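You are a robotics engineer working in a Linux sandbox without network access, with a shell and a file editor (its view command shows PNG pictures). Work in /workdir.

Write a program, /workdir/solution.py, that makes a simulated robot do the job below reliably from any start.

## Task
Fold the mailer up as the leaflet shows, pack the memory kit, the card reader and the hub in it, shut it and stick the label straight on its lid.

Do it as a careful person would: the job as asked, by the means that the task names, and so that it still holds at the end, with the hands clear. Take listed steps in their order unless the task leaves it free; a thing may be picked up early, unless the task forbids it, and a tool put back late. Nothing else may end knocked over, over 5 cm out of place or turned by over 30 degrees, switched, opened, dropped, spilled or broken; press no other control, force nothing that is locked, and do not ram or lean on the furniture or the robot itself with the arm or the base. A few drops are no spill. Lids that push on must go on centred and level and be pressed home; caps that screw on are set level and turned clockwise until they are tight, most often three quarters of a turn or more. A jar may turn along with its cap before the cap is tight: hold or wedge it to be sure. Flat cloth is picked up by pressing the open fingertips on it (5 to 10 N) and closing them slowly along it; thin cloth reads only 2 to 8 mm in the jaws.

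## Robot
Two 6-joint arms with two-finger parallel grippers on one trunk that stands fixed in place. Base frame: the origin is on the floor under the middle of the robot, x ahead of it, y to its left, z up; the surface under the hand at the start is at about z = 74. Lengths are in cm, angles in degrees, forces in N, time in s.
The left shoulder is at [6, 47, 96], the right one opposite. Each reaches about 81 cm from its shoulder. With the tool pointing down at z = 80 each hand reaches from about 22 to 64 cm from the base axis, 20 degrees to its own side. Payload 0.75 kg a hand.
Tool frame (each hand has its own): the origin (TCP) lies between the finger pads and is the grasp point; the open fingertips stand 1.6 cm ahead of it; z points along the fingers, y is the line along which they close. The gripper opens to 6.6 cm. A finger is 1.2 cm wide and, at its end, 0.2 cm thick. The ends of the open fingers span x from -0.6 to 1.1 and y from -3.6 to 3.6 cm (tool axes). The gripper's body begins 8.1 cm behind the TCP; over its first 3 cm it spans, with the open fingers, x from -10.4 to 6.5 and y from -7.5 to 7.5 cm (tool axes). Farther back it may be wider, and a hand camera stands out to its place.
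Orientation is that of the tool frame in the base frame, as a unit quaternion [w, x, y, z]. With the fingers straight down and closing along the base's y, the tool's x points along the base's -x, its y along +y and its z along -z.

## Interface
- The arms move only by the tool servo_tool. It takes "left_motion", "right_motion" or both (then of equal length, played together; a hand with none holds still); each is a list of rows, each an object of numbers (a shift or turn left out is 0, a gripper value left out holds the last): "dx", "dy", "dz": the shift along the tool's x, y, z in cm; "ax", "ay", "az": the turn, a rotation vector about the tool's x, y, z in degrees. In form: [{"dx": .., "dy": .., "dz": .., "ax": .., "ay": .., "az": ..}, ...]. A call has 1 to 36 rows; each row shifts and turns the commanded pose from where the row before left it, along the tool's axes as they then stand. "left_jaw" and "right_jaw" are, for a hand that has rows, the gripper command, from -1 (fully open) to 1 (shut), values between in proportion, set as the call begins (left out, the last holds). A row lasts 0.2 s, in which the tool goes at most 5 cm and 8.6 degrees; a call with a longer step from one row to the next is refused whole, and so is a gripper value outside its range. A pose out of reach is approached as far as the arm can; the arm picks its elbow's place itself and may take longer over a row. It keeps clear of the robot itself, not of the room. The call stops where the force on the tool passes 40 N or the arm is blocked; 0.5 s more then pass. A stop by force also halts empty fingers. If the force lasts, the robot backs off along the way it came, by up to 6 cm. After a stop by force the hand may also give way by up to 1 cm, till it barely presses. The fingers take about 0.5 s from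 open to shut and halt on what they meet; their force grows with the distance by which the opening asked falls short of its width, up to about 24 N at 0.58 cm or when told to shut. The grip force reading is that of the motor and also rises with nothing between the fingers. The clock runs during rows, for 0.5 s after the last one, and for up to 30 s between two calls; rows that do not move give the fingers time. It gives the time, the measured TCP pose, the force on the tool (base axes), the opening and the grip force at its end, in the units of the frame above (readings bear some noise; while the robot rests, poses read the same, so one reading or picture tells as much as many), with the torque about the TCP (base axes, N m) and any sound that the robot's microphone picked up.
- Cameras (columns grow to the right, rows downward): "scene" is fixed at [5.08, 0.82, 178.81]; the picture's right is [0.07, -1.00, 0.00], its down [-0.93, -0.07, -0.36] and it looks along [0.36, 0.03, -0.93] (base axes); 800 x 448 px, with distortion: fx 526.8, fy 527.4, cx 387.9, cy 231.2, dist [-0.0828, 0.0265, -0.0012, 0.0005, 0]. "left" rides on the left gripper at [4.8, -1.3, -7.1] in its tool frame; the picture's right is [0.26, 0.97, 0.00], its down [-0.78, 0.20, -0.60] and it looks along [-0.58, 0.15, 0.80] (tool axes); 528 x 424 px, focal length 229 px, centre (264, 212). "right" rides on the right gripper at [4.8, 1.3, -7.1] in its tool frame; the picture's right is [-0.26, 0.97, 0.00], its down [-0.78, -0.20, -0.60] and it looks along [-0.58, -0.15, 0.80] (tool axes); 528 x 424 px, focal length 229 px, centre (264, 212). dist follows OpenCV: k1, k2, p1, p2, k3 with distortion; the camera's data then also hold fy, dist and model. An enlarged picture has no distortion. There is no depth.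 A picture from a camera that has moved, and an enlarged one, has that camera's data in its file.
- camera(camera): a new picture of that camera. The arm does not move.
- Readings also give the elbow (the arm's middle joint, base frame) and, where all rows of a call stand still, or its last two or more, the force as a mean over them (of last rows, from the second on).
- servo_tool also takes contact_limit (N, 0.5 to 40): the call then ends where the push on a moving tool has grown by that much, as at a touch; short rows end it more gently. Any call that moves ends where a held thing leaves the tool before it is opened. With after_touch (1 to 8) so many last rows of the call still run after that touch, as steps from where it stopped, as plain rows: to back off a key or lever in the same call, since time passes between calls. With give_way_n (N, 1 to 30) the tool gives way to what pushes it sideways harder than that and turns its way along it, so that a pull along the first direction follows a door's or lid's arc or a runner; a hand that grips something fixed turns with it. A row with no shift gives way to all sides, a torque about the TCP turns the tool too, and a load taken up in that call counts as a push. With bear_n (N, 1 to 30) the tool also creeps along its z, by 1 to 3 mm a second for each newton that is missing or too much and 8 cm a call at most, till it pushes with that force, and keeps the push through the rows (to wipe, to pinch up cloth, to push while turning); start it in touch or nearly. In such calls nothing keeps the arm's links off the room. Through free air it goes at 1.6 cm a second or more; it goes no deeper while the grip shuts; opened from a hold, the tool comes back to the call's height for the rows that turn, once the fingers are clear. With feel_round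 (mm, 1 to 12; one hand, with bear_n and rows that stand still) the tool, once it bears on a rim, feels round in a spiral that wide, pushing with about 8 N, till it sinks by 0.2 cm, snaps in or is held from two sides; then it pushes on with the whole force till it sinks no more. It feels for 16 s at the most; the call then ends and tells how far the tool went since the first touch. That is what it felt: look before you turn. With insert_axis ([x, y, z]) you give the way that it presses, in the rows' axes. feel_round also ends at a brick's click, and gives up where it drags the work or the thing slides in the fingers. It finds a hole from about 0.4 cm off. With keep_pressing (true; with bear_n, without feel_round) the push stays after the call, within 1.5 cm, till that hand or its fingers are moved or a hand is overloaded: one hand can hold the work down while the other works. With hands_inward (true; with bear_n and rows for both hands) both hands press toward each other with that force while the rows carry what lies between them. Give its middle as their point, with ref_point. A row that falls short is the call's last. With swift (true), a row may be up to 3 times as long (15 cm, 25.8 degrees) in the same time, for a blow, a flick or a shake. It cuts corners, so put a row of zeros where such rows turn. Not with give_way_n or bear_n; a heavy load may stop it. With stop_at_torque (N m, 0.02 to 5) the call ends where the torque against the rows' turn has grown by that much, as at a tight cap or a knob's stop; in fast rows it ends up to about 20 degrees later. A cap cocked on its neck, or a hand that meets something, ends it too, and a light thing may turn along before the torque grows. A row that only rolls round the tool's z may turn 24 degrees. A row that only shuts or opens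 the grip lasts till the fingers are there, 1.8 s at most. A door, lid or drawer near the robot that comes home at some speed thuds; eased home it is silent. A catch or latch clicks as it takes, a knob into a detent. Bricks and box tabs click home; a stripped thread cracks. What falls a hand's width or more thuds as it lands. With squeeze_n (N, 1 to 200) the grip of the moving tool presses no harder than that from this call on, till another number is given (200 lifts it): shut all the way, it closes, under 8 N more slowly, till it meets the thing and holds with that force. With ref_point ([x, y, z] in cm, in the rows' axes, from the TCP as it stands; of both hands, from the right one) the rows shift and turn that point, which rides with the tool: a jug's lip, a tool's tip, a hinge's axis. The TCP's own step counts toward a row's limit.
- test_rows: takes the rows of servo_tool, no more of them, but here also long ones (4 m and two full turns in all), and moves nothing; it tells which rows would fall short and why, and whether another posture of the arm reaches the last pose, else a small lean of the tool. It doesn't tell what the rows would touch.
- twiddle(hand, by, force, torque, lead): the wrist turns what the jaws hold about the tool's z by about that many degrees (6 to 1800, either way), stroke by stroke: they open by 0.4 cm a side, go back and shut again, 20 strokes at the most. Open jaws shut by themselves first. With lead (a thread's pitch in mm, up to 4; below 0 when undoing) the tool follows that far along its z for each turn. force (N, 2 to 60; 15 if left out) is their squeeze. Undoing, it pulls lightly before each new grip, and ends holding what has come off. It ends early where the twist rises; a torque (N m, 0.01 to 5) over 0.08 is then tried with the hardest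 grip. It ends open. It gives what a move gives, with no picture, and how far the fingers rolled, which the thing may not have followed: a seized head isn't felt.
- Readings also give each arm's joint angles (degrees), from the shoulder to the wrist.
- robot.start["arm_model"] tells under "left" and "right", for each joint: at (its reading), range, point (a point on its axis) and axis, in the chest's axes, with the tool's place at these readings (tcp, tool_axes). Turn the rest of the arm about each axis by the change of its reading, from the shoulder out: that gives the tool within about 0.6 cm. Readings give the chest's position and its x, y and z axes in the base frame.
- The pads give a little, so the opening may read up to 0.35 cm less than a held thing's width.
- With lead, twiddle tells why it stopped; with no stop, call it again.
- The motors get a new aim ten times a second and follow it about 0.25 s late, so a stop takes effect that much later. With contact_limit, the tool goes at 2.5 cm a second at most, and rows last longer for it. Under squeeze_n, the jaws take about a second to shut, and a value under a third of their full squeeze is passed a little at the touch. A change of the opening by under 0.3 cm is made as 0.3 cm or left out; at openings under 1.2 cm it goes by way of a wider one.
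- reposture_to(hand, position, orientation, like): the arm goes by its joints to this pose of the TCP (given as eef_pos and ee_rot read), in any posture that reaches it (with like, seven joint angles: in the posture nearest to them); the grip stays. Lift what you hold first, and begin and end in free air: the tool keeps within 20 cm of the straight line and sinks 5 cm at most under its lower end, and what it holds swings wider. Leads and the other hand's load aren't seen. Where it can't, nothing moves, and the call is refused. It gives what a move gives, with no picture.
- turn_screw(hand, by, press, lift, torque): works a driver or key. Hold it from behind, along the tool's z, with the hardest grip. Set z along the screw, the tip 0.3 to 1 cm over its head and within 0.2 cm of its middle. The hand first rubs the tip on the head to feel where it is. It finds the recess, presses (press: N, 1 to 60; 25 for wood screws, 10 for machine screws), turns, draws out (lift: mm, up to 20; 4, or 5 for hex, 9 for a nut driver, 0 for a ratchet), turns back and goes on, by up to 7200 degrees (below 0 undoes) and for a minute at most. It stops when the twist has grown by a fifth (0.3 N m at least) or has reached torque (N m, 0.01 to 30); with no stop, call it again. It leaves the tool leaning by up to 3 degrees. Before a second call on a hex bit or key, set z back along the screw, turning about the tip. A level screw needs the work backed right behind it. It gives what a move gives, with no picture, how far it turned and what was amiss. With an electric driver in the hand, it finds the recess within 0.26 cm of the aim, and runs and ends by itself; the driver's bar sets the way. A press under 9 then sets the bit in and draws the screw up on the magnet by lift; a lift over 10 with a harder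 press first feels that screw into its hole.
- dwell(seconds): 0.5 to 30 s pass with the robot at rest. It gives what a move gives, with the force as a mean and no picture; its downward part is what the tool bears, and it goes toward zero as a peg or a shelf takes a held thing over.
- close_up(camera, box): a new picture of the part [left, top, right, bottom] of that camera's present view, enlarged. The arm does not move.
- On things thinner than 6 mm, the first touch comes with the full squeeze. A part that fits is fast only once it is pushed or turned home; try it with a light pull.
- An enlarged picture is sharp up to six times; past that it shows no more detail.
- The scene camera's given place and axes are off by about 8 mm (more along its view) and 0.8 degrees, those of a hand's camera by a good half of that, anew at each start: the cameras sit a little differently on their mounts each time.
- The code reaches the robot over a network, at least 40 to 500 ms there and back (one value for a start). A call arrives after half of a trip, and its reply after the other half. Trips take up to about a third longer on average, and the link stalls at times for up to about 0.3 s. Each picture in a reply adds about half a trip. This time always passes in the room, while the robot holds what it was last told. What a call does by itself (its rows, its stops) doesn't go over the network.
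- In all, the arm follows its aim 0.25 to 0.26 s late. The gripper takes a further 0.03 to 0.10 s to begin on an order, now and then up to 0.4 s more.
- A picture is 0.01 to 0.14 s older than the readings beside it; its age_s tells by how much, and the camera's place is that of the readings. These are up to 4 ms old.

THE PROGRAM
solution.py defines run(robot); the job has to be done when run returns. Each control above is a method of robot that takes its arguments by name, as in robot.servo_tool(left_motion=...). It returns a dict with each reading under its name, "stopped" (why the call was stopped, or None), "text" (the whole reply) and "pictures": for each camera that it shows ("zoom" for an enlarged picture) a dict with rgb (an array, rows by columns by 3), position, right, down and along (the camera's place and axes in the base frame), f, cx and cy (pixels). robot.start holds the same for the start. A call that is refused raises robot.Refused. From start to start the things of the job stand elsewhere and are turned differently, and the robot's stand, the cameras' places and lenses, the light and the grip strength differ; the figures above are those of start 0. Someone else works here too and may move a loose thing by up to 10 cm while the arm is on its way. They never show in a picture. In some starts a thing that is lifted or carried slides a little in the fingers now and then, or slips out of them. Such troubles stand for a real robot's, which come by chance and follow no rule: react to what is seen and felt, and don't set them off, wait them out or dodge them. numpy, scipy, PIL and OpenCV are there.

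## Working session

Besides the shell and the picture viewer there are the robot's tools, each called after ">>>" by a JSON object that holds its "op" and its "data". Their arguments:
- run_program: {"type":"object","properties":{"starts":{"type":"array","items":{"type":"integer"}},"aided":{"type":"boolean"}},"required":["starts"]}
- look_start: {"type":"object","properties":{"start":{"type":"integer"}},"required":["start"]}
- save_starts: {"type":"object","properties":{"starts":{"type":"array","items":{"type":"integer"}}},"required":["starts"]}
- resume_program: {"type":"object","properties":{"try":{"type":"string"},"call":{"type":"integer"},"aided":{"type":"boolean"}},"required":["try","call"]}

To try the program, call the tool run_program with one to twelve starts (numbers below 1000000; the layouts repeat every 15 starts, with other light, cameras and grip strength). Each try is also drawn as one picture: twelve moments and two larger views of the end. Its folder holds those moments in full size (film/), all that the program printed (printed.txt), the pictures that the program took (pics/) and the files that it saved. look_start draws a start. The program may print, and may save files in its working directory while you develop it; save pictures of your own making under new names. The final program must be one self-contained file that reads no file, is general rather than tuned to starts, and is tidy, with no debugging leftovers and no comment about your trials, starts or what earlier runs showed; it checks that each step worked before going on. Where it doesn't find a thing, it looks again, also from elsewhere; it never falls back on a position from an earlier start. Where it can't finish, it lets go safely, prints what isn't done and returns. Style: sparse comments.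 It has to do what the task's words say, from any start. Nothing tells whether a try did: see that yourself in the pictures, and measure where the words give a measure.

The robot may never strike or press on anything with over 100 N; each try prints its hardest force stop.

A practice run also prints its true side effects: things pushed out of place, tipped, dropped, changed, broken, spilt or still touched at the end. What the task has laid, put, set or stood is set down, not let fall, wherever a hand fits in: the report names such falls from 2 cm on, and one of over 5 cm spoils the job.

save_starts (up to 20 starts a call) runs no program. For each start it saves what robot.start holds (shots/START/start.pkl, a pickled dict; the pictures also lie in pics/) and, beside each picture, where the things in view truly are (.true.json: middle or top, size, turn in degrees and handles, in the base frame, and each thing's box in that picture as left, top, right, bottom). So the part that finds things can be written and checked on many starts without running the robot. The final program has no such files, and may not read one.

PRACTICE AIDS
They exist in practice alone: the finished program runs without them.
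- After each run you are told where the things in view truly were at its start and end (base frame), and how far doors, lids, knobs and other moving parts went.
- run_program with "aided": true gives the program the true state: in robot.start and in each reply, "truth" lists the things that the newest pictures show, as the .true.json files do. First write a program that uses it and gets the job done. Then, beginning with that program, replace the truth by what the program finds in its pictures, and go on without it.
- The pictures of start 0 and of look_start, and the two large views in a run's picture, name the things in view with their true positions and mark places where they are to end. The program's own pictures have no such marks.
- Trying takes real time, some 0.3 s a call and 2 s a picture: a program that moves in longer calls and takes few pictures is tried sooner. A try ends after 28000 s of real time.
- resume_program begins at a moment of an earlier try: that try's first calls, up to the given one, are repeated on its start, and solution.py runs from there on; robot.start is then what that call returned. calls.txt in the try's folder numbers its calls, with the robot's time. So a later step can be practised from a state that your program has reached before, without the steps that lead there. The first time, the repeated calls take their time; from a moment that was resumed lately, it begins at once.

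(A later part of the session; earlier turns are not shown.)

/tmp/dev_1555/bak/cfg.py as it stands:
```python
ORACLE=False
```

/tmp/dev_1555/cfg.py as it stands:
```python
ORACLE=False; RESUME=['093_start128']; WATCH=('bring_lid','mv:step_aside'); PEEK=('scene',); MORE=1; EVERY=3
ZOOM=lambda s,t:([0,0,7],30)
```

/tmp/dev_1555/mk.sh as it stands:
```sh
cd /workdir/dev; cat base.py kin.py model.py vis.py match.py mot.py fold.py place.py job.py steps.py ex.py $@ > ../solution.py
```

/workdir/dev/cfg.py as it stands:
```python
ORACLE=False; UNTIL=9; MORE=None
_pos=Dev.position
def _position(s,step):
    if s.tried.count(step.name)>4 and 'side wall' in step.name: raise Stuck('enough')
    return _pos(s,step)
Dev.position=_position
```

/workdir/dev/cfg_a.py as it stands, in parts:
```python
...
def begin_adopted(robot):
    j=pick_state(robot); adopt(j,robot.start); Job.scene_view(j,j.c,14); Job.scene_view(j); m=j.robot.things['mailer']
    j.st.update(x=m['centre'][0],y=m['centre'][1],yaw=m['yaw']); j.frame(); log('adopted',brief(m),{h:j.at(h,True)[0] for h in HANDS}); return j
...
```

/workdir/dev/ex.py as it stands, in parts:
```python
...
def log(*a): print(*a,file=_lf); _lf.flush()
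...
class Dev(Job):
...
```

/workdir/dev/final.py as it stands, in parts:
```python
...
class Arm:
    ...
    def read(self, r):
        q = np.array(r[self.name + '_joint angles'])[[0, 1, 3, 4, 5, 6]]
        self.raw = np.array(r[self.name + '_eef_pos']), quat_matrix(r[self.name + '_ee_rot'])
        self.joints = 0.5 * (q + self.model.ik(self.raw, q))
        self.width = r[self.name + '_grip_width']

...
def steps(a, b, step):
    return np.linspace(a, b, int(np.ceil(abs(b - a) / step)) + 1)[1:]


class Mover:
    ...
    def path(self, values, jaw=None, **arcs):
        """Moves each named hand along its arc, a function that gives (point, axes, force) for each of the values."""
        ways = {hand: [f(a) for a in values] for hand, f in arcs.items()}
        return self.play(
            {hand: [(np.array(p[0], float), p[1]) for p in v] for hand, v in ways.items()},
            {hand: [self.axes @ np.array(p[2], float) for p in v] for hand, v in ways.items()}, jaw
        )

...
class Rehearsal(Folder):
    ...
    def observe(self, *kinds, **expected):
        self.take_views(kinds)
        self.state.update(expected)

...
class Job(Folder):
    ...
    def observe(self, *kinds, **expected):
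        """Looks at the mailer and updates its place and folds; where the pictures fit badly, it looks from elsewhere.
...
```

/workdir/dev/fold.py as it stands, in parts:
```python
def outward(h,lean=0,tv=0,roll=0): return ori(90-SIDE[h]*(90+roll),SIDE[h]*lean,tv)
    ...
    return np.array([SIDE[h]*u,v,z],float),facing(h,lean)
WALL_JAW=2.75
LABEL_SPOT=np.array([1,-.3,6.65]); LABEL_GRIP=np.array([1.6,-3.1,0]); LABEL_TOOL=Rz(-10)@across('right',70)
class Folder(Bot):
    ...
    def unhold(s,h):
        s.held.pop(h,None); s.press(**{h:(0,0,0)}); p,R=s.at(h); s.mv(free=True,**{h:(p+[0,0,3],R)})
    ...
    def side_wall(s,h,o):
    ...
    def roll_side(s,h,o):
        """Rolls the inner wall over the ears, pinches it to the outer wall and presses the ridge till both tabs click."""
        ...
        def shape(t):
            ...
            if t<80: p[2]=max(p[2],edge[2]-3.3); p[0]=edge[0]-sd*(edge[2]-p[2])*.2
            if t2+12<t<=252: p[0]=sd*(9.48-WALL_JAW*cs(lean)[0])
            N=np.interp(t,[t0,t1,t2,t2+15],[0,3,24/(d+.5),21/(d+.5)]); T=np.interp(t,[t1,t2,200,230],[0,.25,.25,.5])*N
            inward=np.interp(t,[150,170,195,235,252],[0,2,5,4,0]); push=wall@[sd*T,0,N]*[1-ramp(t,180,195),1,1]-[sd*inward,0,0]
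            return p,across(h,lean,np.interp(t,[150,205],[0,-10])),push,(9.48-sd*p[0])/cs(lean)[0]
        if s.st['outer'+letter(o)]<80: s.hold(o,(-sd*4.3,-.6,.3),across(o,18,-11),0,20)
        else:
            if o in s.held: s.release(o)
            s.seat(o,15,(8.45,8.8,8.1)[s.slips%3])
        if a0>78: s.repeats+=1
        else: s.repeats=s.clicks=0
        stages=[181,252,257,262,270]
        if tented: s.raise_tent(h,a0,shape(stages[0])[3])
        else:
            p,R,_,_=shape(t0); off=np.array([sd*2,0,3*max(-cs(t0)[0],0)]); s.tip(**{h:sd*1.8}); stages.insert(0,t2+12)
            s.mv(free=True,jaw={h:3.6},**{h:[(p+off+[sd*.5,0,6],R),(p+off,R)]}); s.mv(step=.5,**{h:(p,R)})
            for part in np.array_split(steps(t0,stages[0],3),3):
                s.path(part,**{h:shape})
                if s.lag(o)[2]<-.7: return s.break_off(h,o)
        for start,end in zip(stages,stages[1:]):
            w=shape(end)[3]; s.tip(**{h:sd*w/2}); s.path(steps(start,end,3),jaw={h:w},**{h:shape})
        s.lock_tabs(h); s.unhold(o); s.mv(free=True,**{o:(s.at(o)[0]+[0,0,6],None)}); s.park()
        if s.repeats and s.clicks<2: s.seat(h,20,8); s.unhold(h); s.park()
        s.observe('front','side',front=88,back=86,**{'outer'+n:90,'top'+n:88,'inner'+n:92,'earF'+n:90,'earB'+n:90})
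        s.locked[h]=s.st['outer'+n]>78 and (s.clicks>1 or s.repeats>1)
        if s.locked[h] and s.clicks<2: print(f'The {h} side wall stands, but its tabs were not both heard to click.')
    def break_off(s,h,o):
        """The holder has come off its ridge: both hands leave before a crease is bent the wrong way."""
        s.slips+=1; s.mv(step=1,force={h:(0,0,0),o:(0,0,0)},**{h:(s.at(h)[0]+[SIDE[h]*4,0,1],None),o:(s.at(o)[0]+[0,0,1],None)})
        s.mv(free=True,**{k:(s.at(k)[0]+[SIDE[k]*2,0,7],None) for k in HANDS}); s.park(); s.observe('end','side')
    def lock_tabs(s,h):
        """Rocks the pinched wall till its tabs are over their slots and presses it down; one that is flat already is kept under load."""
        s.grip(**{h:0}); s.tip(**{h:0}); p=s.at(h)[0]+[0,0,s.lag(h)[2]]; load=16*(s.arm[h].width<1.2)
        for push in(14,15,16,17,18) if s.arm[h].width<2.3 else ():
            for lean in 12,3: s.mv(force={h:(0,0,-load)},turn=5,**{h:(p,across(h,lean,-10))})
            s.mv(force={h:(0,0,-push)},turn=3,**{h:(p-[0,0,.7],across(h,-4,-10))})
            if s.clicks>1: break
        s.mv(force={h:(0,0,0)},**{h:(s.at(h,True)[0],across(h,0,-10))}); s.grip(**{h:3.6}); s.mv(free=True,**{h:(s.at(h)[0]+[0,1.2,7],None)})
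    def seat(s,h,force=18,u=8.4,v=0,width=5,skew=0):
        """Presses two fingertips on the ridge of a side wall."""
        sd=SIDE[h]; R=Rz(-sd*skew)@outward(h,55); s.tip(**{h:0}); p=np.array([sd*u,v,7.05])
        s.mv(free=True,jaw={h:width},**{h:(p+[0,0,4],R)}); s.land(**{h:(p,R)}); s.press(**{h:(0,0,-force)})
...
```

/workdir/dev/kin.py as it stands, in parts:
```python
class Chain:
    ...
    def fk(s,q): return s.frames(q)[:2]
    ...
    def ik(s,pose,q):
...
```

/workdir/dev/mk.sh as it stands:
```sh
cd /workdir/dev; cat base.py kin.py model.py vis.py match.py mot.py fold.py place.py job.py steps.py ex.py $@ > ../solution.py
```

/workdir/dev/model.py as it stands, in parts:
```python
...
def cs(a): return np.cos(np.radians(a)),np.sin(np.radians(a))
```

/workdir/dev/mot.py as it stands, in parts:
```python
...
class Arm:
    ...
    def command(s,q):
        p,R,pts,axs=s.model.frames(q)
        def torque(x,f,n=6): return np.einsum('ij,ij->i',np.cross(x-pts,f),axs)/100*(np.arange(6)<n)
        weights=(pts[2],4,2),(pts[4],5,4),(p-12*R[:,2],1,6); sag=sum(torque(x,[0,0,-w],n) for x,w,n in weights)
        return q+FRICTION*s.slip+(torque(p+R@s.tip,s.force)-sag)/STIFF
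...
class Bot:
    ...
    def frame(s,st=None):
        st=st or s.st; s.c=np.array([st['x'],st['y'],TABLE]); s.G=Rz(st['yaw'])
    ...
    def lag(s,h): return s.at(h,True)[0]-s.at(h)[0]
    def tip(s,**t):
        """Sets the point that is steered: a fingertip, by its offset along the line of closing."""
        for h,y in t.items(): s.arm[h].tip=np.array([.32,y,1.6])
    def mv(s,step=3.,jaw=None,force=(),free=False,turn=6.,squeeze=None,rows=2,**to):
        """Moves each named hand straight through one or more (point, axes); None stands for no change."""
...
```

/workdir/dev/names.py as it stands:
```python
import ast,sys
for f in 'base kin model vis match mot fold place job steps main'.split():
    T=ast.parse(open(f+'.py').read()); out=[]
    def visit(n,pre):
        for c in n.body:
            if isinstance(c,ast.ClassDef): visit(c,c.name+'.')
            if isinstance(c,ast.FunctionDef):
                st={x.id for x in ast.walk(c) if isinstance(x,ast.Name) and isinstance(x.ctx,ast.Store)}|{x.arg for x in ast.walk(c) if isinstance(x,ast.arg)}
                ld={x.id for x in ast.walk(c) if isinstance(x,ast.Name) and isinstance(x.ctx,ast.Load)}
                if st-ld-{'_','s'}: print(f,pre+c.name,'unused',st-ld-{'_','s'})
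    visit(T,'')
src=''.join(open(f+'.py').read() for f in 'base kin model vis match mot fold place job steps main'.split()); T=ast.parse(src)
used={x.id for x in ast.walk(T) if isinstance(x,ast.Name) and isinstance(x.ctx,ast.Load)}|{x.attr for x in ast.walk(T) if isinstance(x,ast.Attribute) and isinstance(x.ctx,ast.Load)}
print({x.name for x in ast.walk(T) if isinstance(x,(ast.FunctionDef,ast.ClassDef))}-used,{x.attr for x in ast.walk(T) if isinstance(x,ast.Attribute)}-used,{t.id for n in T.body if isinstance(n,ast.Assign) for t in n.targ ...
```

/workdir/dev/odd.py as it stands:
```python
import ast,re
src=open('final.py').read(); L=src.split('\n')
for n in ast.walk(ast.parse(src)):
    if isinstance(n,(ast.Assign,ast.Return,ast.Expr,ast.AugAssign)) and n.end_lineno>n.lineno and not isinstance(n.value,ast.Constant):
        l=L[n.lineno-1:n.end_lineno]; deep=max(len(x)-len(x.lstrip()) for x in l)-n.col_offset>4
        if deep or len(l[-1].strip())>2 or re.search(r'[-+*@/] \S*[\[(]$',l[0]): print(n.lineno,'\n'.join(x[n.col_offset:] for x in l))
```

```bash
cd /workdir && cut -c1-200 runs/148_start224/log.txt | grep -v "lock w" | head -40
```

```text
adopted (32.9, 4.7, 74.1, -87.0, 0) {'left': array([-3.88, -1.8 ,  0.57]), 'right': array([17.8 , -6.12, 12.18])}
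  run t875 (32.9, 4.7, 74.1, -87.0, 0) d(-0.5 1.0 0.5) outerR=33 topR=1 innerR=16 earFR=98(86) topL=80(94)
   seat left (15, 7.4) lag [ 0.15  0.28 -0.17]
    . roll_side 86 (32.8, 4.8, 74.2, -87.0, 0) outerR=62 topR=3 innerR=19 topL=88 innerL=91 | l[-7.3  0.3  6.8][ 0.1  0.3 -0.2][ 1 -1 12] r[13.  -0.   8.3][ 0.  -0.   0.2][ 6 -5  3]
    . roll_side 121 (32.8, 4.8, 74.2, -87.0, 0) outerR=90 topR=7 innerR=22 | l[-7.3  0.3  6.8][ 0.1  0.3 -0.2][ 0  1 13] r[ 8.6 -0.2  8.3][-0.1 -0.2  0. ][ 9 -6  4]
    . roll_side 157 (32.8, 4.8, 74.1, -87.0, 0) topR=40 innerR=32 earBR=94 | l[-7.3  0.3  6.8][ 0.1  0.3 -0.2][ 1 -1 12] r[ 7.6 -0.2  7.5][-0.4 -0.2 -0.3][0 7 7]
    . roll_side 181 (32.8, 4.8, 74.1, -87.0, 0) topR=68 earBR=91 | l[-7.3  0.3  6.8][ 0.1  0.3 -0.2][ 0  0 13] r[ 7.  -0.8  6.7][-0.2 -0.8 -0.5][0 4 4]
    . roll_side 252 (32.9, 4.9, 74.1, -86.0, 0) topR=99 innerR=56 earFR=93 | l[-7.3  0.3  6.8][ 0.1  0.3 -0.2][ 1  0 13] r[ 6.6 -0.2  3. ][-0.2 -0.2  0.1][ 7 -4  5]
    . roll_side 257 (32.9, 5.0, 74.1, -86.0, 0) innerR=63 earFR=89 | l[-7.3  0.3  6.7][ 0.1  0.3 -0.3][ 2 -2 10] r[ 7.  -0.1  2.9][-0.4 -0.1  0.3][-11   6   0]
    . roll_side 262 (32.9, 5.0, 74.1, -86.0, 0) topR=95 innerR=68 | l[-7.3  0.2  6.7][ 0.1  0.2 -0.4][ 2 -1 10] r[ 7.2 -0.1  3. ][-0.5 -0.1  0.6][-9  5  2]
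    . roll_side 270 (32.9, 5.0, 74.1, -86.0, 0) topR=88 innerR=77 | l[-7.3  0.2  6.7][ 0.1  0.2 -0.4][ 1 -1 10] r[ 7.7 -0.1  2.9][-0.8 -0.1  0.9][-7  2  5]
   grip lock_tabs 1.78 [-0.8 -0.1  1. ]
  !! 482 lock_tabs heard: click, click
  roll_side t961 (32.8, 5.0, 74.1, -86.0, 0) d(-0.6 1.0 0.2) front=(89) back=(89) outerR=90 topR=80(85) innerR=100(86) earFR=90 earBR=(87)
slips 0 {'left': True, 'right': True}
```

```bash
cd /workdir/dev && cat > cfg_c.py <<'E'
def ZOOM(s,tag): return [-4,0,5],30
EVERY=40
def run(robot):
    j=begin_adopted(robot); j.st.update(x=32.4,y=6.1,yaw=-86.5,outerR=36,topR=1,innerR=19,topL=92); j.frame()
    j.held={}; j.arm['left'].force=np.array([0,0,-15.]); j.tip(left=0); a=j.arm['left']
    goal=(j.c+j.G@(np.array([-8.0,0,7.05])-outward('left',55)@a.tip),j.G@outward('left',55)); a.aim=a.chain.ik(goal,a.q); a.cmd=a.model.fk(a.command(a.aim))
    log('lag',j.lag('left')); j.seat=lambda *a:None
    try:
        j.roll_side('right','left'); del j.seat; log('slips',j.slips,j.locked)
        if not j.locked.get('right'): j.side_wall('right','left'); log('slips',j.slips,j.locked)
    except Exception: log('ERROR',traceback.format_exc())
E
sh mk.sh cfg.py cfg_a.py cfg_c.py
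```

```text
(no output)
```

>>> {"op": "resume_program", "data": {"try": "139_start224", "call": 412, "aided": true}}

```text
start 224: the program ran to its end; ended at 972 s after 47 calls; force stops 0; side effects: none; picture: runs/149_start224/film.png
truly, at the start (base frame, cm): mailer middle [33.7, -0.5, 74.1], turned -118.0 degrees; memory kit middle [39.8, 47.2, 75.2], turned 44.0 degrees; mailer inside top [34.1, -0.7, 74.3], turned -118.0 degrees; card reader middle [45.1, 41.7, 75.2], turned 44.0 degrees; hub middle [50.3, 36.2, 75.2], turned 44.0 degrees; label middle [43.1, -30.4, 81.5], turned -96.0 degrees; mailer back wall middle [41.4, -4.5, 74.1], turned to -0.0 degrees (shut 90.0, open 0.0); mailer right outer wall middle [27.9, -11.7, 74.1], turned to -0.0 degrees (shut 90.0, open 0.0); mailer right back ear middle [36.0, -14.5, 74.1], turned to 0.0 degrees (shut 90.0, open 0.0); mailer front wall middle [26.1, 3.5, 74.1], turned to 0.0 degrees (shut 90.0, open 0.0); mailer right wall top middle [26.2, -14.9, 74.1], turned to 0.0 degrees (shut 90.0, open 0.0); mailer right front ear middle [20.9, -6.7, 74.1], turned to -0.0 degrees (shut 90.0, open 0.0); mailer lid middle [48.9, -8.4, 74.1], turned to -0.0 degrees (shut 90.0, open 0.0); mailer left back ear middle [46.5, 5.6, 74.1], turned to 0.0 degrees (shut 90.0, open 0.0); mailer right lid wing middle [44.0, -17.8, 74.1], turned to 0.0 degrees (shut 90.0, open 0.0); mailer left outer wall middle [39.5, 10.7, 74.1], turned to -0.0 degrees (shut 90.0, open 0.0)
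truly, at the end (base frame, cm): mailer middle [32.8, 5.5, 74.2], turned -87.0 degrees; memory kit middle [39.8, 47.2, 75.2], turned 44.0 degrees; mailer inside top [33.2, 5.5, 74.3], turned -87.0 degrees; card reader middle [45.1, 41.7, 75.2], turned 44.0 degrees; hub middle [50.3, 36.2, 75.2], turned 44.0 degrees; label middle [43.1, -30.4, 81.5], turned -96.0 degrees; mailer left wall top middle [32.3, 14.5, 80.6], turned to 94.9 degrees (shut 90.0, open 0.0); mailer right wall top middle [33.2, -3.5, 80.7], turned to 80.0 degrees (shut 90.0, open 0.0); mailer left lid wing middle [41.0, 16.5, 84.7], turned to -1.3 degrees (shut 90.0, open 0.0); mailer right lid wing middle [42.1, -4.6, 84.7], turned to -0.6 degrees (shut 90.0, open 0.0); mailer left outer wall middle [32.3, 14.8, 77.4], turned to 89.6 degrees (shut 90.0, open 0.0); mailer left front ear middle [29.2, 14.3, 77.3], turned to 89.5 degrees (shut 90.0, open 0.0); mailer left inner wall middle [32.3, 14.1, 77.4], turned to 85.3 degrees (shut 90.0, open 0.0); mailer right outer wall middle [33.3, -3.9, 77.4], turned to 89.6 degrees (shut 90.0, open 0.0); mailer right front ear middle [30.2, -3.7, 77.3], turned to 89.5 degrees (shut 90.0, open 0.0); mailer right inner wall middle [33.2, -3.2, 77.6], turned to 99.3 degrees (shut 90.0, open 0.0)
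truly, parts that move: mailer back wall turns from 90 (shut) to 0 (open) degrees: -0 at the start, -0 to 89.2 on the way, 89.2 at the end; mailer right outer wall turns from 90 (shut) to 0 (open) degrees: -0 at the start, -0 to 90.4 on the way, 89.6 at the end; mailer right back ear turns from 90 (shut) to 0 (open) degrees: 0 at the start, 0 to 91.5 on the way, 89.5 at the end; mailer front wall turns from 90 (shut) to 0 (open) degrees: 0 at the start, 0 to 88 on the way, 88 at the end; mailer right wall top turns from 90 (shut) to 0 (open) degrees: 0 at the start, 0 to 99.2 on the way, 80 at the end; mailer right front ear turns from 90 (shut) to 0 (open) degrees: -0 at the start, -0 to 97.3 on the way, 89.5 at the end; mailer lid turns from 90 (shut) to 0 (open) degrees: -0 at the start, -37.8 to -0 on the way, -37.7 at the end; mailer left back ear turns from 90 (shut) to 0 (open) degrees: 0 at the start, 0 to 90 on the way, 89.5 at the end
```

```bash
cd /workdir && cut -c1-200 runs/149_start224/log.txt | grep -v "lock w" | head -40
```

```text
adopted (32.9, 4.5, 74.1, -87.0, 0) {'left': array([-9.33, -0.1 ,  7.3 ]), 'right': array([17.7 , -6.26, 12.2 ])}
lag [0.3  0.38 0.25]
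    . roll_side 91 (32.9, 5.4, 74.1, -87.0, 0) back=88 outerR=66 topR=3 topL=95 innerL=85 | l[-7.8  0.3  6.9][ 0.2  0.3 -0.1][-1  0 16] r[12.3  0.1  8.4][-0.2  0.1  0.1][ 6 -4  2]
    . roll_side 127 (32.9, 5.4, 74.1, -87.0, 0) outerR=90 topR=9 innerR=24 | l[-7.8  0.3  6.9][ 0.2  0.3 -0.1][-1 -1 16] r[ 8.3 -0.1  8.3][-0.3 -0.1  0. ][ 8 -7  4]
    . roll_side 160 (32.9, 5.4, 74.1, -87.0, 0) topR=41 innerR=33 | l[-7.8  0.3  6.9][ 0.2  0.3 -0.1][-1 -2 16] r[ 7.4 -0.1  7.5][-0.5 -0.1 -0.3][-1  7  5]
    . roll_side 181 (32.9, 5.4, 74.1, -87.0, 0) topR=74 innerR=30 | l[-7.8  0.3  6.9][ 0.2  0.3 -0.1][-1 -2 16] r[ 6.9 -0.6  6.5][-0.3 -0.6 -0.8][-4  8  0]
    . roll_side 252 (32.9, 5.4, 74.1, -87.0, 0) topR=99 innerR=54 earFR=93 | l[-7.8  0.3  6.9][ 0.2  0.3 -0.1][ 0 -2 16] r[ 6.4 -0.1  2.9][-0.4 -0.1  0. ][10 -5  6]
    . roll_side 257 (32.9, 5.5, 74.1, -87.0, 0) innerR=64 earFR=89 | l[-7.8  0.3  6.8][ 0.2  0.3 -0.2][ 0 -1 14] r[6.9 0.  2.8][-0.5  0.   0.2][-11   4   0]
    . roll_side 262 (32.9, 5.5, 74.1, -87.0, 0) topR=92 innerR=72 | l[-7.8  0.3  6.8][ 0.2  0.3 -0.2][-1 -1 15] r[7.2 0.  2.8][-0.6  0.   0.4][-10   4   1]
    . roll_side 270 (32.9, 5.5, 74.1, -87.0, 0) topR=85 innerR=81 | l[-7.8  0.3  6.8][ 0.2  0.3 -0.2][ 0 -1 15] r[7.6 0.  2.8][-0.8  0.   0.8][-7  4  3]
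   grip lock_tabs 1.75 [-0.8  0.   0.8]
  !! 471 lock_tabs heard: click, click
  roll_side t958 (32.8, 5.5, 74.2, -87.0, 0) d(-0.6 1.0 0.6) front=(89) back=(89) outerR=90 topR=80(89) innerR=99(82) earFR=90 earBR=(85)
slips 0 {'left': True, 'right': True}
```

```bash
cd /workdir/dev && sed -i 's/y=6.1,yaw=-86.5,outerR=36,topR=1,innerR=19/y=6.9,yaw=-86.5,outerR=36,topR=1,innerR=19/; s/\[-8.0,0,7.05\]/[-7.2,0,7.05]/' cfg_c.py && sh mk.sh cfg.py cfg_a.py cfg_c.py
```

```text
(no output)
```

>>> {"op": "resume_program", "data": {"try": "139_start224", "call": 412, "aided": true}}

```text
start 224: the program ran to its end; ended at 1059 s after 94 calls; force stops 0; side effects: none; picture: runs/150_start224/film.png
truly, at the start (base frame, cm): mailer middle [33.7, -0.5, 74.1], turned -118.0 degrees; memory kit middle [39.8, 47.2, 75.2], turned 44.0 degrees; mailer inside top [34.1, -0.7, 74.3], turned -118.0 degrees; card reader middle [45.1, 41.7, 75.2], turned 44.0 degrees; hub middle [50.3, 36.2, 75.2], turned 44.0 degrees; label middle [43.1, -30.4, 81.5], turned -96.0 degrees; mailer back wall middle [41.4, -4.5, 74.1], turned to -0.0 degrees (shut 90.0, open 0.0); mailer right outer wall middle [27.9, -11.7, 74.1], turned to -0.0 degrees (shut 90.0, open 0.0); mailer right back ear middle [36.0, -14.5, 74.1], turned to 0.0 degrees (shut 90.0, open 0.0); mailer front wall middle [26.1, 3.5, 74.1], turned to 0.0 degrees (shut 90.0, open 0.0); mailer right wall top middle [26.2, -14.9, 74.1], turned to 0.0 degrees (shut 90.0, open 0.0); mailer right front ear middle [20.9, -6.7, 74.1], turned to -0.0 degrees (shut 90.0, open 0.0); mailer lid middle [48.9, -8.4, 74.1], turned to -0.0 degrees (shut 90.0, open 0.0); mailer left back ear middle [46.5,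 5.6, 74.1], turned to 0.0 degrees (shut 90.0, open 0.0); mailer right lid wing middle [44.0, -17.8, 74.1], turned to 0.0 degrees (shut 90.0, open 0.0); mailer left outer wall middle [39.5, 10.7, 74.1], turned to -0.0 degrees (shut 90.0, open 0.0)
truly, at the end (base frame, cm): mailer middle [33.3, 9.1, 74.2], turned -85.0 degrees; memory kit middle [39.8, 47.2, 75.2], turned 44.0 degrees; mailer inside top [33.7, 9.1, 74.3], turned -85.0 degrees; card reader middle [45.1, 41.7, 75.2], turned 44.0 degrees; hub middle [50.3, 36.2, 75.2], turned 44.0 degrees; label middle [43.1, -30.4, 81.5], turned -96.0 degrees; mailer left wall top middle [32.6, 18.0, 80.6], turned to 94.9 degrees (shut 90.0, open 0.0); mailer right wall top middle [34.1, 0.1, 80.7], turned to 81.8 degrees (shut 90.0, open 0.0); mailer left lid wing middle [41.3, 20.3, 84.7], turned to -1.3 degrees (shut 90.0, open 0.0); mailer right lid wing middle [43.0, -0.8, 84.7], turned to -0.6 degrees (shut 90.0, open 0.0); mailer left outer wall middle [32.6, 18.4, 77.4], turned to 89.6 degrees (shut 90.0, open 0.0); mailer left front ear middle [29.5, 17.8, 77.3], turned to 89.5 degrees (shut 90.0, open 0.0); mailer right outer wall middle [34.1, -0.3, 77.4], turned to 89.6 degrees (shut 90.0, open 0.0); mailer left inner wall middle [32.6, 17.7, 77.4], turned to 85.4 degrees (shut 90.0, open 0.0); mailer right front ear middle [31.0, -0.2, 77.3], turned to 89.5 degrees (shut 90.0, open 0.0); mailer right inner wall middle [34.0, 0.4, 77.6], turned to 97.5 degrees (shut 90.0, open 0.0)
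truly, parts that move: mailer back wall turns from 90 (shut) to 0 (open) degrees: -0 at the start, -0 to 88.9 on the way, 88.9 at the end; mailer right outer wall turns from 90 (shut) to 0 (open) degrees: -0 at the start, -0 to 90.6 on the way, 89.6 at the end; mailer right back ear turns from 90 (shut) to 0 (open) degrees: 0 at the start, 0 to 96.6 on the way, 89.5 at the end; mailer front wall turns from 90 (shut) to 0 (open) degrees: 0 at the start, 0 to 88.1 on the way, 88.1 at the end; mailer right wall top turns from 90 (shut) to 0 (open) degrees: 0 at the start, -7.1 to 99.3 on the way, 81.8 at the end; mailer right front ear turns from 90 (shut) to 0 (open) degrees: -0 at the start, -0 to 97.5 on the way, 89.5 at the end; mailer lid turns from 90 (shut) to 0 (open) degrees: -0 at the start, -38 to -0 on the way, -37.9 at the end; mailer left back ear turns from 90 (shut) to 0 (open) degrees: 0 at the start, 0 to 91.1 on the way, 89.5 at the end
```

```bash
cd /workdir && cut -c1-200 runs/150_start224/log.txt | grep -v "lock w" | head -40
```

```text
adopted (32.9, 4.5, 74.1, -87.0, 0) {'left': array([-9.33, -0.1 ,  7.3 ]), 'right': array([17.7 , -6.26, 12.2 ])}
lag [0.3  0.33 0.25]
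    . roll_side 91 (32.9, 4.5, 74.2, -87.0, 0) back=88 outerR=53 innerR=15 topL=95 innerL=86 | l[-6.9  0.4  7.3][0.3 0.4 0.2][ 0 -2 18] r[12.3  0.1  8.4][-0.2  0.1  0.1][ 7 -6  3]
    . roll_side 127 (32.9, 5.6, 74.1, -87.0, 0) outerR=81 topR=-2 innerR=12 | l[-7.   0.3  6.9][ 0.2  0.3 -0.2][ 2 -1 13] r[ 7.9 -0.   9.2][-0.7 -0.   0.9][ 7 -6 11]
    . roll_side 160 (32.9, 5.6, 74.1, -87.0, 0) outerR=84 innerR=3 | l[-7.   0.3  6.9][ 0.2  0.3 -0.2][ 1 -1 15] r[ 7.1 -0.9  7.5][-0.9 -0.9 -0.3][0 2 2]
    . roll_side 181 (32.9, 5.7, 74.1, -87.0, 0) outerR=90 topR=-7 innerR=-12 | l[-7.1  0.3  6.9][ 0.1  0.3 -0.2][ 0 -1 15] r[ 7.3 -1.   5.9][ 0.1 -1.  -1.3][-1  5  1]
    . roll_side 252 (33.2, 6.0, 74.1, -85.0, 0) topR=6 innerR=20 earBR=97 | l[-7.2  0.4  6.8][-0.   0.4 -0.2][-3  0 16] r[6.4 0.4 4.5][-0.3  0.4  1.6][ 20 -12  26]
    . roll_side 257 (33.3, 6.0, 74.1, -85.0, 0) outerR=88 topR=1 innerR=27 earBR=90 | l[-7.2  0.4  6.8][-0.   0.4 -0.2][-2  0 16] r[7.  0.5 4.5][-0.5  0.5  1.9][ 1 -1 18]
    . roll_side 262 (33.3, 6.0, 74.1, -85.0, 0) | l[-7.2  0.4  6.8][-0.   0.4 -0.2][-2  0 16] r[7.4 0.5 4.5][-0.4  0.5  2.2][ 2 -2 20]
    . roll_side 270 (33.3, 6.0, 74.1, -85.0, 0) | l[-7.2  0.4  6.8][-0.   0.4 -0.2][-2  0 15] r[7.9 0.6 4.5][-0.5  0.6  2.5][ 3 -3 24]
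   grip lock_tabs 2.73 [-0.5  0.6  2.5]
  roll_side t953 (33.4, 8.9, 74.1, -86.0, 0) d(-0.6 1.0 0.5) front=88 back=(88) outerR=51 topR=1(-6) innerR=11(19) earFR=97 earBR=(89)
slips 0 {'left': True, 'right': False}
   seat left (15, 8.45) lag [0.17 0.59 0.06]
    . roll_side 100 (33.4, 9.2, 74.1, -86.0, 0) outerR=76 | l[-8.3  0.6  7.1][0.2 0.6 0. ][ 0 -3 16] r[10.9 -0.   8.7][-0.3 -0.   0.1][ 7 -6  2]
    . roll_side 130 (33.4, 9.2, 74.1, -86.0, 0) outerR=90 topR=12 innerR=22 | l[-8.3  0.6  7.1][0.2 0.6 0. ][-2 -2 16] r[ 8.3 -0.1  8.1][-0.2 -0.1 -0.2][10 -6  4]
    . roll_side 159 (33.4, 9.2, 74.1, -86.0, 0) topR=44 innerR=26 earBR=94 | l[-8.3  0.5  7.1][0.2 0.5 0. ][-1 -2 16] r[ 7.6 -0.1  7.4][-0.4 -0.1 -0.4][-3  8  8]
    . roll_side 181 (33.4, 9.2, 74.1, -86.0, 0) outerR=88 topR=84 earBR=90 | l[-8.2  0.6  7.1][0.2 0.6 0. ][ 0 -2 15] r[ 6.9 -1.1  6.3][-0.3 -1.1 -1. ][-4  6  2]
    . roll_side 252 (33.4, 9.2, 74.1, -86.0, 0) topR=99 innerR=56 earFR=93 | l[-8.2  0.6  7.1][0.2 0.6 0. ][-1 -2 16] r[ 6.4 -0.3  2.9][-0.3 -0.3  0. ][11 -7  7]
    . roll_side 257 (33.4, 9.3, 74.1, -86.0, 0) innerR=63 earFR=89 | l[-8.3  0.6  7.1][0.2 0.6 0. ][-1 -1 16] r[ 6.9 -0.2  2.8][-0.5 -0.2  0.2][-10   5   2]
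    . roll_side 262 (33.4, 9.3, 74.1, -86.0, 0) topR=92 innerR=71 | l[-8.3  0.6  7.1][0.2 0.6 0. ][ 0 -1 15] r[ 7.2 -0.2  2.8][-0.6 -0.2  0.5][ 0 -1  2]
    . roll_side 270 (33.4, 9.3, 74.1, -86.0, 0) topR=85 innerR=81 | l[-8.3  0.6  7.1][0.2 0.6 0. ][ 0 -2 16] r[ 7.6 -0.2  2.8][-0.8 -0.2  0.8][-10   5   3]
   grip lock_tabs 1.75 [-0.8 -0.2  0.8]
  !! 517 lock_tabs heard: click, click
  roll_side t1044 (33.3, 9.1, 74.2, -85.0, 0) d(-0.7 0.9 0.3) front=(89) back=(89) outerR=90 topR=82(66) innerR=98(94) earFR=90 earBR=(90)
slips 0 {'left': True, 'right': True}
```

```bash
cd /workdir/dev && cat > cfg_c.py <<'E'
def ZOOM(s,tag): return [-4,0,5],36
EVERY=20; WATCH=('roll_side','mv:break_off')
def run(robot):
    j=begin_adopted(robot)
    try:
        j.observe('end',outerR=34,topR=-3,innerR=19)
        j.seat=lambda h,f,u:Dev.seat(j,h,f,5.2)
        j.roll_side('right','left'); del j.seat; log('slips',j.slips,j.locked)
        for _ in range(2):
            if not j.locked.get('right'): j.side_wall('right','left'); log('slips',j.slips,j.locked)
    except Exception: log('ERROR',traceback.format_exc())
E
sh mk.sh cfg.py cfg_a.py cfg_c.py
```

```text
(no output)
```

>>> {"op": "resume_program", "data": {"try": "139_start224", "call": 404, "aided": true}}

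```text
start 224: the program ran to its end; ended at 1032 s after 84 calls; force stops 0; side effects: none; picture: runs/151_start224/film.png
truly, at the start (base frame, cm): mailer middle [33.7, -0.5, 74.1], turned -118.0 degrees; memory kit middle [39.8, 47.2, 75.2], turned 44.0 degrees; mailer inside top [34.1, -0.7, 74.3], turned -118.0 degrees; card reader middle [45.1, 41.7, 75.2], turned 44.0 degrees; hub middle [50.3, 36.2, 75.2], turned 44.0 degrees; label middle [43.1, -30.4, 81.5], turned -96.0 degrees; mailer back wall middle [41.4, -4.5, 74.1], turned to -0.0 degrees (shut 90.0, open 0.0); mailer right outer wall middle [27.9, -11.7, 74.1], turned to -0.0 degrees (shut 90.0, open 0.0); mailer right back ear middle [36.0, -14.5, 74.1], turned to 0.0 degrees (shut 90.0, open 0.0); mailer front wall middle [26.1, 3.5, 74.1], turned to 0.0 degrees (shut 90.0, open 0.0); mailer right wall top middle [26.2, -14.9, 74.1], turned to 0.0 degrees (shut 90.0, open 0.0); mailer right front ear middle [20.9, -6.7, 74.1], turned to -0.0 degrees (shut 90.0, open 0.0); mailer lid middle [48.9, -8.4, 74.1], turned to -0.0 degrees (shut 90.0, open 0.0); mailer left back ear middle [46.5, 5.6, 74.1], turned to 0.0 degrees (shut 90.0, open 0.0); mailer right lid wing middle [44.0, -17.8, 74.1], turned to 0.0 degrees (shut 90.0, open 0.0); mailer left outer wall middle [39.5, 10.7, 74.1], turned to -0.0 degrees (shut 90.0, open 0.0)
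truly, at the end (base frame, cm): mailer middle [33.5, 10.4, 74.1], turned -88.0 degrees; memory kit middle [39.8, 47.2, 75.2], turned 44.0 degrees; mailer inside top [33.9, 10.5, 74.3], turned -88.0 degrees; card reader middle [45.1, 41.7, 75.2], turned 44.0 degrees; hub middle [50.3, 36.2, 75.2], turned 44.0 degrees; label middle [43.1, -30.4, 81.5], turned -96.0 degrees; mailer right wall top middle [33.9, 1.4, 80.7], turned to 79.0 degrees (shut 90.0, open 0.0); mailer left wall top middle [33.2, 19.5, 80.7], turned to 80.1 degrees (shut 90.0, open 0.0); mailer right lid wing middle [42.8, 0.2, 84.7], turned to -0.6 degrees (shut 90.0, open 0.0); mailer left lid wing middle [41.9, 21.4, 84.7], turned to -1.2 degrees (shut 90.0, open 0.0); mailer right outer wall middle [33.9, 1.1, 77.4], turned to 89.7 degrees (shut 90.0, open 0.0); mailer right front ear middle [30.8, 1.3, 77.3], turned to 89.5 degrees (shut 90.0, open 0.0); mailer right inner wall middle [33.9, 1.8, 77.6], turned to 100.2 degrees (shut 90.0, open 0.0); mailer left outer wall middle [33.2, 19.8, 77.4], turned to 89.7 degrees (shut 90.0, open 0.0); mailer left front ear middle [30.1, 19.3, 77.3], turned to 89.9 degrees (shut 90.0, open 0.0); mailer left inner wall middle [33.2, 19.1, 77.6], turned to 99.1 degrees (shut 90.0, open 0.0)
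truly, parts that move: mailer back wall turns from 90 (shut) to 0 (open) degrees: -0 at the start, -0 to 88.1 on the way, 88.1 at the end; mailer right outer wall turns from 90 (shut) to 0 (open) degrees: -0 at the start, -0 to 90.5 on the way, 89.7 at the end; mailer right back ear turns from 90 (shut) to 0 (open) degrees: 0 at the start, 0 to 93.8 on the way, 89.5 at the end; mailer front wall turns from 90 (shut) to 0 (open) degrees: 0 at the start, 0 to 88 on the way, 88 at the end; mailer right wall top turns from 90 (shut) to 0 (open) degrees: 0 at the start, 0 to 99.3 on the way, 79 at the end; mailer right front ear turns from 90 (shut) to 0 (open) degrees: -0 at the start, -0 to 97.5 on the way, 89.5 at the end; mailer lid turns from 90 (shut) to 0 (open) degrees: -0 at the start, -37.9 to -0 on the way, -37.9 at the end; mailer left back ear turns from 90 (shut) to 0 (open) degrees: 0 at the start, 0 to 90.1 on the way, 89.7 at the end
```

```bash
cd /workdir && cut -c1-200 runs/151_start224/log.txt | grep -v "lock w" | head -40
```

```text
adopted (32.9, 4.7, 74.1, -87.0, 0) {'left': array([-3.88, -1.8 ,  0.57]), 'right': array([17.8 , -6.12, 12.18])}
  run t875 (32.9, 4.7, 74.1, -87.0, 0) d(-0.5 1.1 0.5) outerR=33 topR=1 innerR=16 earFR=98(86) topL=80(94)
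   seat left (15, 5.2) lag [-0.18  0.11 -1.01]
    . roll_side 86 (33.0, 10.9, 74.1, -88.0, 0) | l[-5.6  0.   5.7][-0.4  0.  -1.3][1 1 2] r[12.8 -0.1  8.3][-0.1 -0.1  0.1][ 5 -5  2]
    . break_off (33.0, 11.0, 74.1, -88.0, 0) | l[-5.2  0.   7.9][ 0.   0.  -0.1][ 2  1 -7] r[16.9 -0.   9.3][-0.1 -0.   0.1][-5  5 -4]
    . break_off (33.0, 11.0, 74.1, -88.0, 0) | l[-7.3  0.3 15.1][-0.1  0.3  0. ][ 5  5 -4] r[19.  -0.2 16.4][ 0.  -0.2  0.2][-1 -1 -5]
  break_off t924 (33.0, 11.0, 74.1, -88.0, 0) d(-0.6 0.9 0.4) topL=80(94)
slips 1 {'left': True}
   seat left (15, 8.8) lag [0.24 0.89 0.25]
    . roll_side 86 (33.1, 10.9, 74.1, -88.0, 0) outerR=64 innerR=19 | l[-8.6  1.   7.3][0.2 1.  0.3][-3 -3 21] r[13.   0.2  8.4][0.1 0.2 0.2][ 8 -5  2]
    . roll_side 121 (33.1, 10.9, 74.1, -88.0, 0) outerR=90 topR=8 innerR=23 | l[-8.6  1.   7.3][0.2 1.  0.3][-3 -2 21] r[ 8.7 -0.2  8.4][-0.  -0.2  0. ][10 -6  3]
    . roll_side 156 (33.1, 10.9, 74.1, -88.0, 0) topR=42 innerR=33 | l[-8.6  1.   7.3][0.2 1.  0.3][-3 -1 21] r[ 7.6 -0.2  7.4][-0.3 -0.2 -0.5][-3  7  6]
  !! 490 roll_side stopped in row 9 (right hand): the held thing left the tool; the commanded pose is now the measured one
    . roll_side 181 (32.8, 10.7, 74.1, -90.0, 0) topR=77 | l[-8.6  1.   7.3][0.2 1.  0.2][ 1  4 13] r[ 7.3 -1.   6.3][ 0.1 -1.  -0.9][-4  5  0]
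    . roll_side 252 (33.1, 10.9, 74.1, -88.0, 0) topR=99 innerR=46 earFR=94 | l[-8.9  0.9  7.1][-0.1  0.9  0.1][ 1  1 16] r[6.7 0.4 3.9][-0.   0.4  1.1][17 -7 10]
  !! 495 roll_side stopped in row 2 (right hand): the held thing left the tool; the commanded pose is now the measured one
    . roll_side 257 (33.3, 11.0, 74.1, -88.0, 0) innerR=60 | l[-8.9  0.9  7.1][-0.1  0.9  0.1][-2  2 13] r[7.4 0.6 3.8][-0.1  0.6  1.2][-8  5  3]
    . roll_side 262 (33.3, 11.0, 74.1, -88.0, 0) | l[-8.9  1.   7.1][-0.1  1.   0.1][-2  2 14] r[7.6 0.6 3.7][-0.2  0.6  1.4][-7  4  5]
    . roll_side 270 (33.3, 11.0, 74.1, -88.0, 0) topR=96 innerR=67 earFR=89 | l[-8.9  0.9  7.1][-0.1  0.9  0.1][-3  1 14] r[8.  0.6 3.8][-0.4  0.6  1.8][-5  3  7]
   grip lock_tabs 1.68 [-0.4  0.6  1.8]
  !! 511 lock_tabs heard: click, click
  roll_side t1020 (33.5, 10.4, 74.1, -88.0, 0) d(-0.7 1.0 0.7) front=(89) back=(89) outerR=90 topR=79(75) innerR=100(87) earFR=90 earBR=90(85) topL=80(94)
slips 1 {'left': True, 'right': True}
```

```bash
cd /workdir/dev && python - <<'E'
s=open('fold.py').read()
a=s.index("            p,R,_,_=shape(t0); off="); b=s.index("        s.lock_tabs(h); s.unhold(o)")
new="""            p,R,_,_=shape(t0); off=np.array([sd*2,0,3*max(-cs(t0)[0],0)]); s.tip(**{h:sd*1.8}); stages=[*np.linspace(t0,t2+12,4),*stages]
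            s.mv(free=True,jaw={h:3.6},**{h:[(p+off+[sd*.5,0,6],R),(p+off,R)]}); s.mv(step=.5,**{h:(p,R)})
        for start,end in zip(stages,stages[1:]):
            if start<180 and s.off_ridge(o): return s.break_off(h,o)
            w=shape(end)[3] if end>180 else 3.6; s.tip(**{h:sd*w/2}); s.path(steps(start,end,3),jaw={h:w},**{h:shape})
"""
s=s[:a]+new+s[b:]
s=s.replace("s.seat(o,15,(8.45,8.8,8.1)[s.slips%3])","s.seat(o,15,ROLL_SEATS[s.slips])")
s=s.replace("WALL_JAW=2.75\n","WALL_JAW=2.75; ROLL_SEATS=8.3,8.7,8\n")
s=s.replace('''    def break_off(s,h,o):
        """The holder has come off its ridge: both hands leave before a crease is bent the wrong way."""''','''    def off_ridge(s,h): return h not in s.held and s.slips<len(ROLL_SEATS)-1 and s.lag(h)[2]<-.7
    def break_off(s,h,o):
        """With the holder off its ridge the mailer slides, so both hands leave before a crease is bent wrongly."""''')
open('fold.py','w').write(s)
E
python fmt.py; python odd.py; python names.py; diff final_v3.py final.py; python -c "import ast;ast.parse(open('final.py').read())"; cat dry.py | head -20
```

```text
2402 lines 105261 chars
2368 STEPS = [
    Step(
        'raising the front wall', Folder.front_wall, [LED_BY['left']],
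        lambda job: job.state['front'] > (80.5 if job.overfolds < 3 else 70), beyond(front=35), 9
    ),
    Step('raising the back wall', Folder.back_wall, list(LED_BY.values()), beyond(back=70), beyond(back=35), 8),
    *[ear_step(hand, wall) for hand in HANDS for wall in ('front', 'back')],
    Step(
        'squaring the walls', Folder.square_walls, [LED_BY['right']], always,
        lambda job: job.state['outerL'] > 78 or min(job.state['front'], job.state['back']) > 80, 12
    ),
    side_step('left'), side_step('right'), wing_step('right'), wing_step('left'),
    Step('folding the flap', Folder.fold_flap, [LED_BY['left']], beyond(flap=50), always), *map(pack_step, ITEMS),
    Step(
        'shutting the lid', Folder.shut, [LED_BY['left']], lambda job: job.pressed and job.state['lid'] > 78,
        beyond(lid=72), 11
    ),
    Step(
        'sticking the label on', Job.stick_label, [LED_BY['right']], lambda job: job.labelled, tries=3,
        rehearsed=Folder.lay_label, move_cost=3
    )
]
place Rehearsal.at unused {'real'}
place Rehearsal.play unused {'free', 'squeeze', 'forces'}
place Rehearsal.pinch unused {'h'}
place Rehearsal.bear_down unused {'angle'}
place Rehearsal.hand_view unused {'h'}
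place Rehearsal.pack unused {'o'}
job Job.pack unused {'o'}
steps always unused {'job'}
{'run'} set() set()
1012a1013
> ROLL_SEATS = 8.3, 8.7, 8
1024a1026
>     slips = 0
1443c1445
<             self.seat(other, 15, 8.3)
---
>             self.seat(other, 15, ROLL_SEATS[self.slips])
1455c1457
<             stages.insert(0, t2 + 12)
---
>             stages = [*np.linspace(t0, t2 + 12, 4), *stages]
1458d1459
<             self.path(steps(t0, stages[0], 3), **{hand: shape})
1460c1461,1463
<             w = shape(end)[3]
---
>             if start < 180 and self.off_ridge(other):
>                 return self.break_off(hand, other)
>             w = shape(end)[3] if end > 180 else 3.6
1477a1481,1494
> 
>     def off_ridge(self, hand):
>         return hand not in self.held and self.slips < len(ROLL_SEATS) - 1 and self.lag(hand)[2] < -0.7
> 
>     def break_off(self, hand, other):
>         """With the holder off its ridge the mailer slides, so both hands leave before a crease is bent wrongly."""
>         self.slips += 1
>         self.move(
>             step=1, force={hand: (0, 0, 0), other: (0, 0, 0)},
>             **{hand: (self.at(hand)[0] + [SIDE[hand] * 4, 0, 1], None), other: (self.at(other)[0] + [0, 0, 1], None)}
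>         )
>         self.move(free=True, **{k: (self.at(k)[0] + [SIDE[k] * 2, 0, 7], None) for k in HANDS})
>         self.park()
>         self.observe('end', 'side')
# dry run of the whole job: perfect tracking through the real IK; reports reach and clearances
exec(open('/workdir/dev/load.py').read())
from scipy.spatial import cKDTree
ST=pickle.load(open('/workdir/shots/3/start.pkl','rb'))
pose=lambda t:dict(x=t['centre'][0],y=t['centre'][1],z=t['centre'][2]-t.get('size',[0,0,0])[2]/2,yaw=t['yaw'])
GRID={n:[(u,v) for u in np.arange(-23,23,.7) for v in np.arange(-12,29,.7) if cv2.pointPolygonTest(np.float32(PANELS[n][3]),(u,v),False)>=0] for n in PANELS}
class Dry(Job):
    clicks=property(lambda s:2,lambda s,n:None)
    def play(s,paths,forces,jaw=None,free=False,**kw):
        f=sys._getframe()
        while f.f_code.co_filename=='mot' or f.f_code.co_name in('play','feel'): f=f.f_back
        o=s.out.setdefault('%s:%d'%(f.f_code.co_name,f.f_lineno),{}); s.rows+=len(next(iter(paths.values())))+3.5
        def note(k,v): o[k]=min(o.get(k,99),v)
        for h,w in (jaw or {}).items(): s.arm[h].width=w
        for i in range(len(next(iter(paths.values())))):
            for h,v in paths.items():
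                a=s.arm[h]; p,R=v[i]; q0=a.aim; t=(s.c+s.G@(p-R@a.tip),s.G@R); a.step(t,forces[h][i]); a.q=a.aim.copy()
                e=np.linalg.norm(a.pose()[0]-t[0])
                if e>.1: note('short'+h[0],-e)
                m=np.minimum(a.aim-a.chain.range[:,0],a.chain.range[:,1]-a.aim); note(f'lim{h[0]}{m.argmin()}',m.min()-3)
```

```bash
cd /workdir/dev && cp final.py final_v4.py && cp final.py ../solution.py
```

```text
(no output)
```

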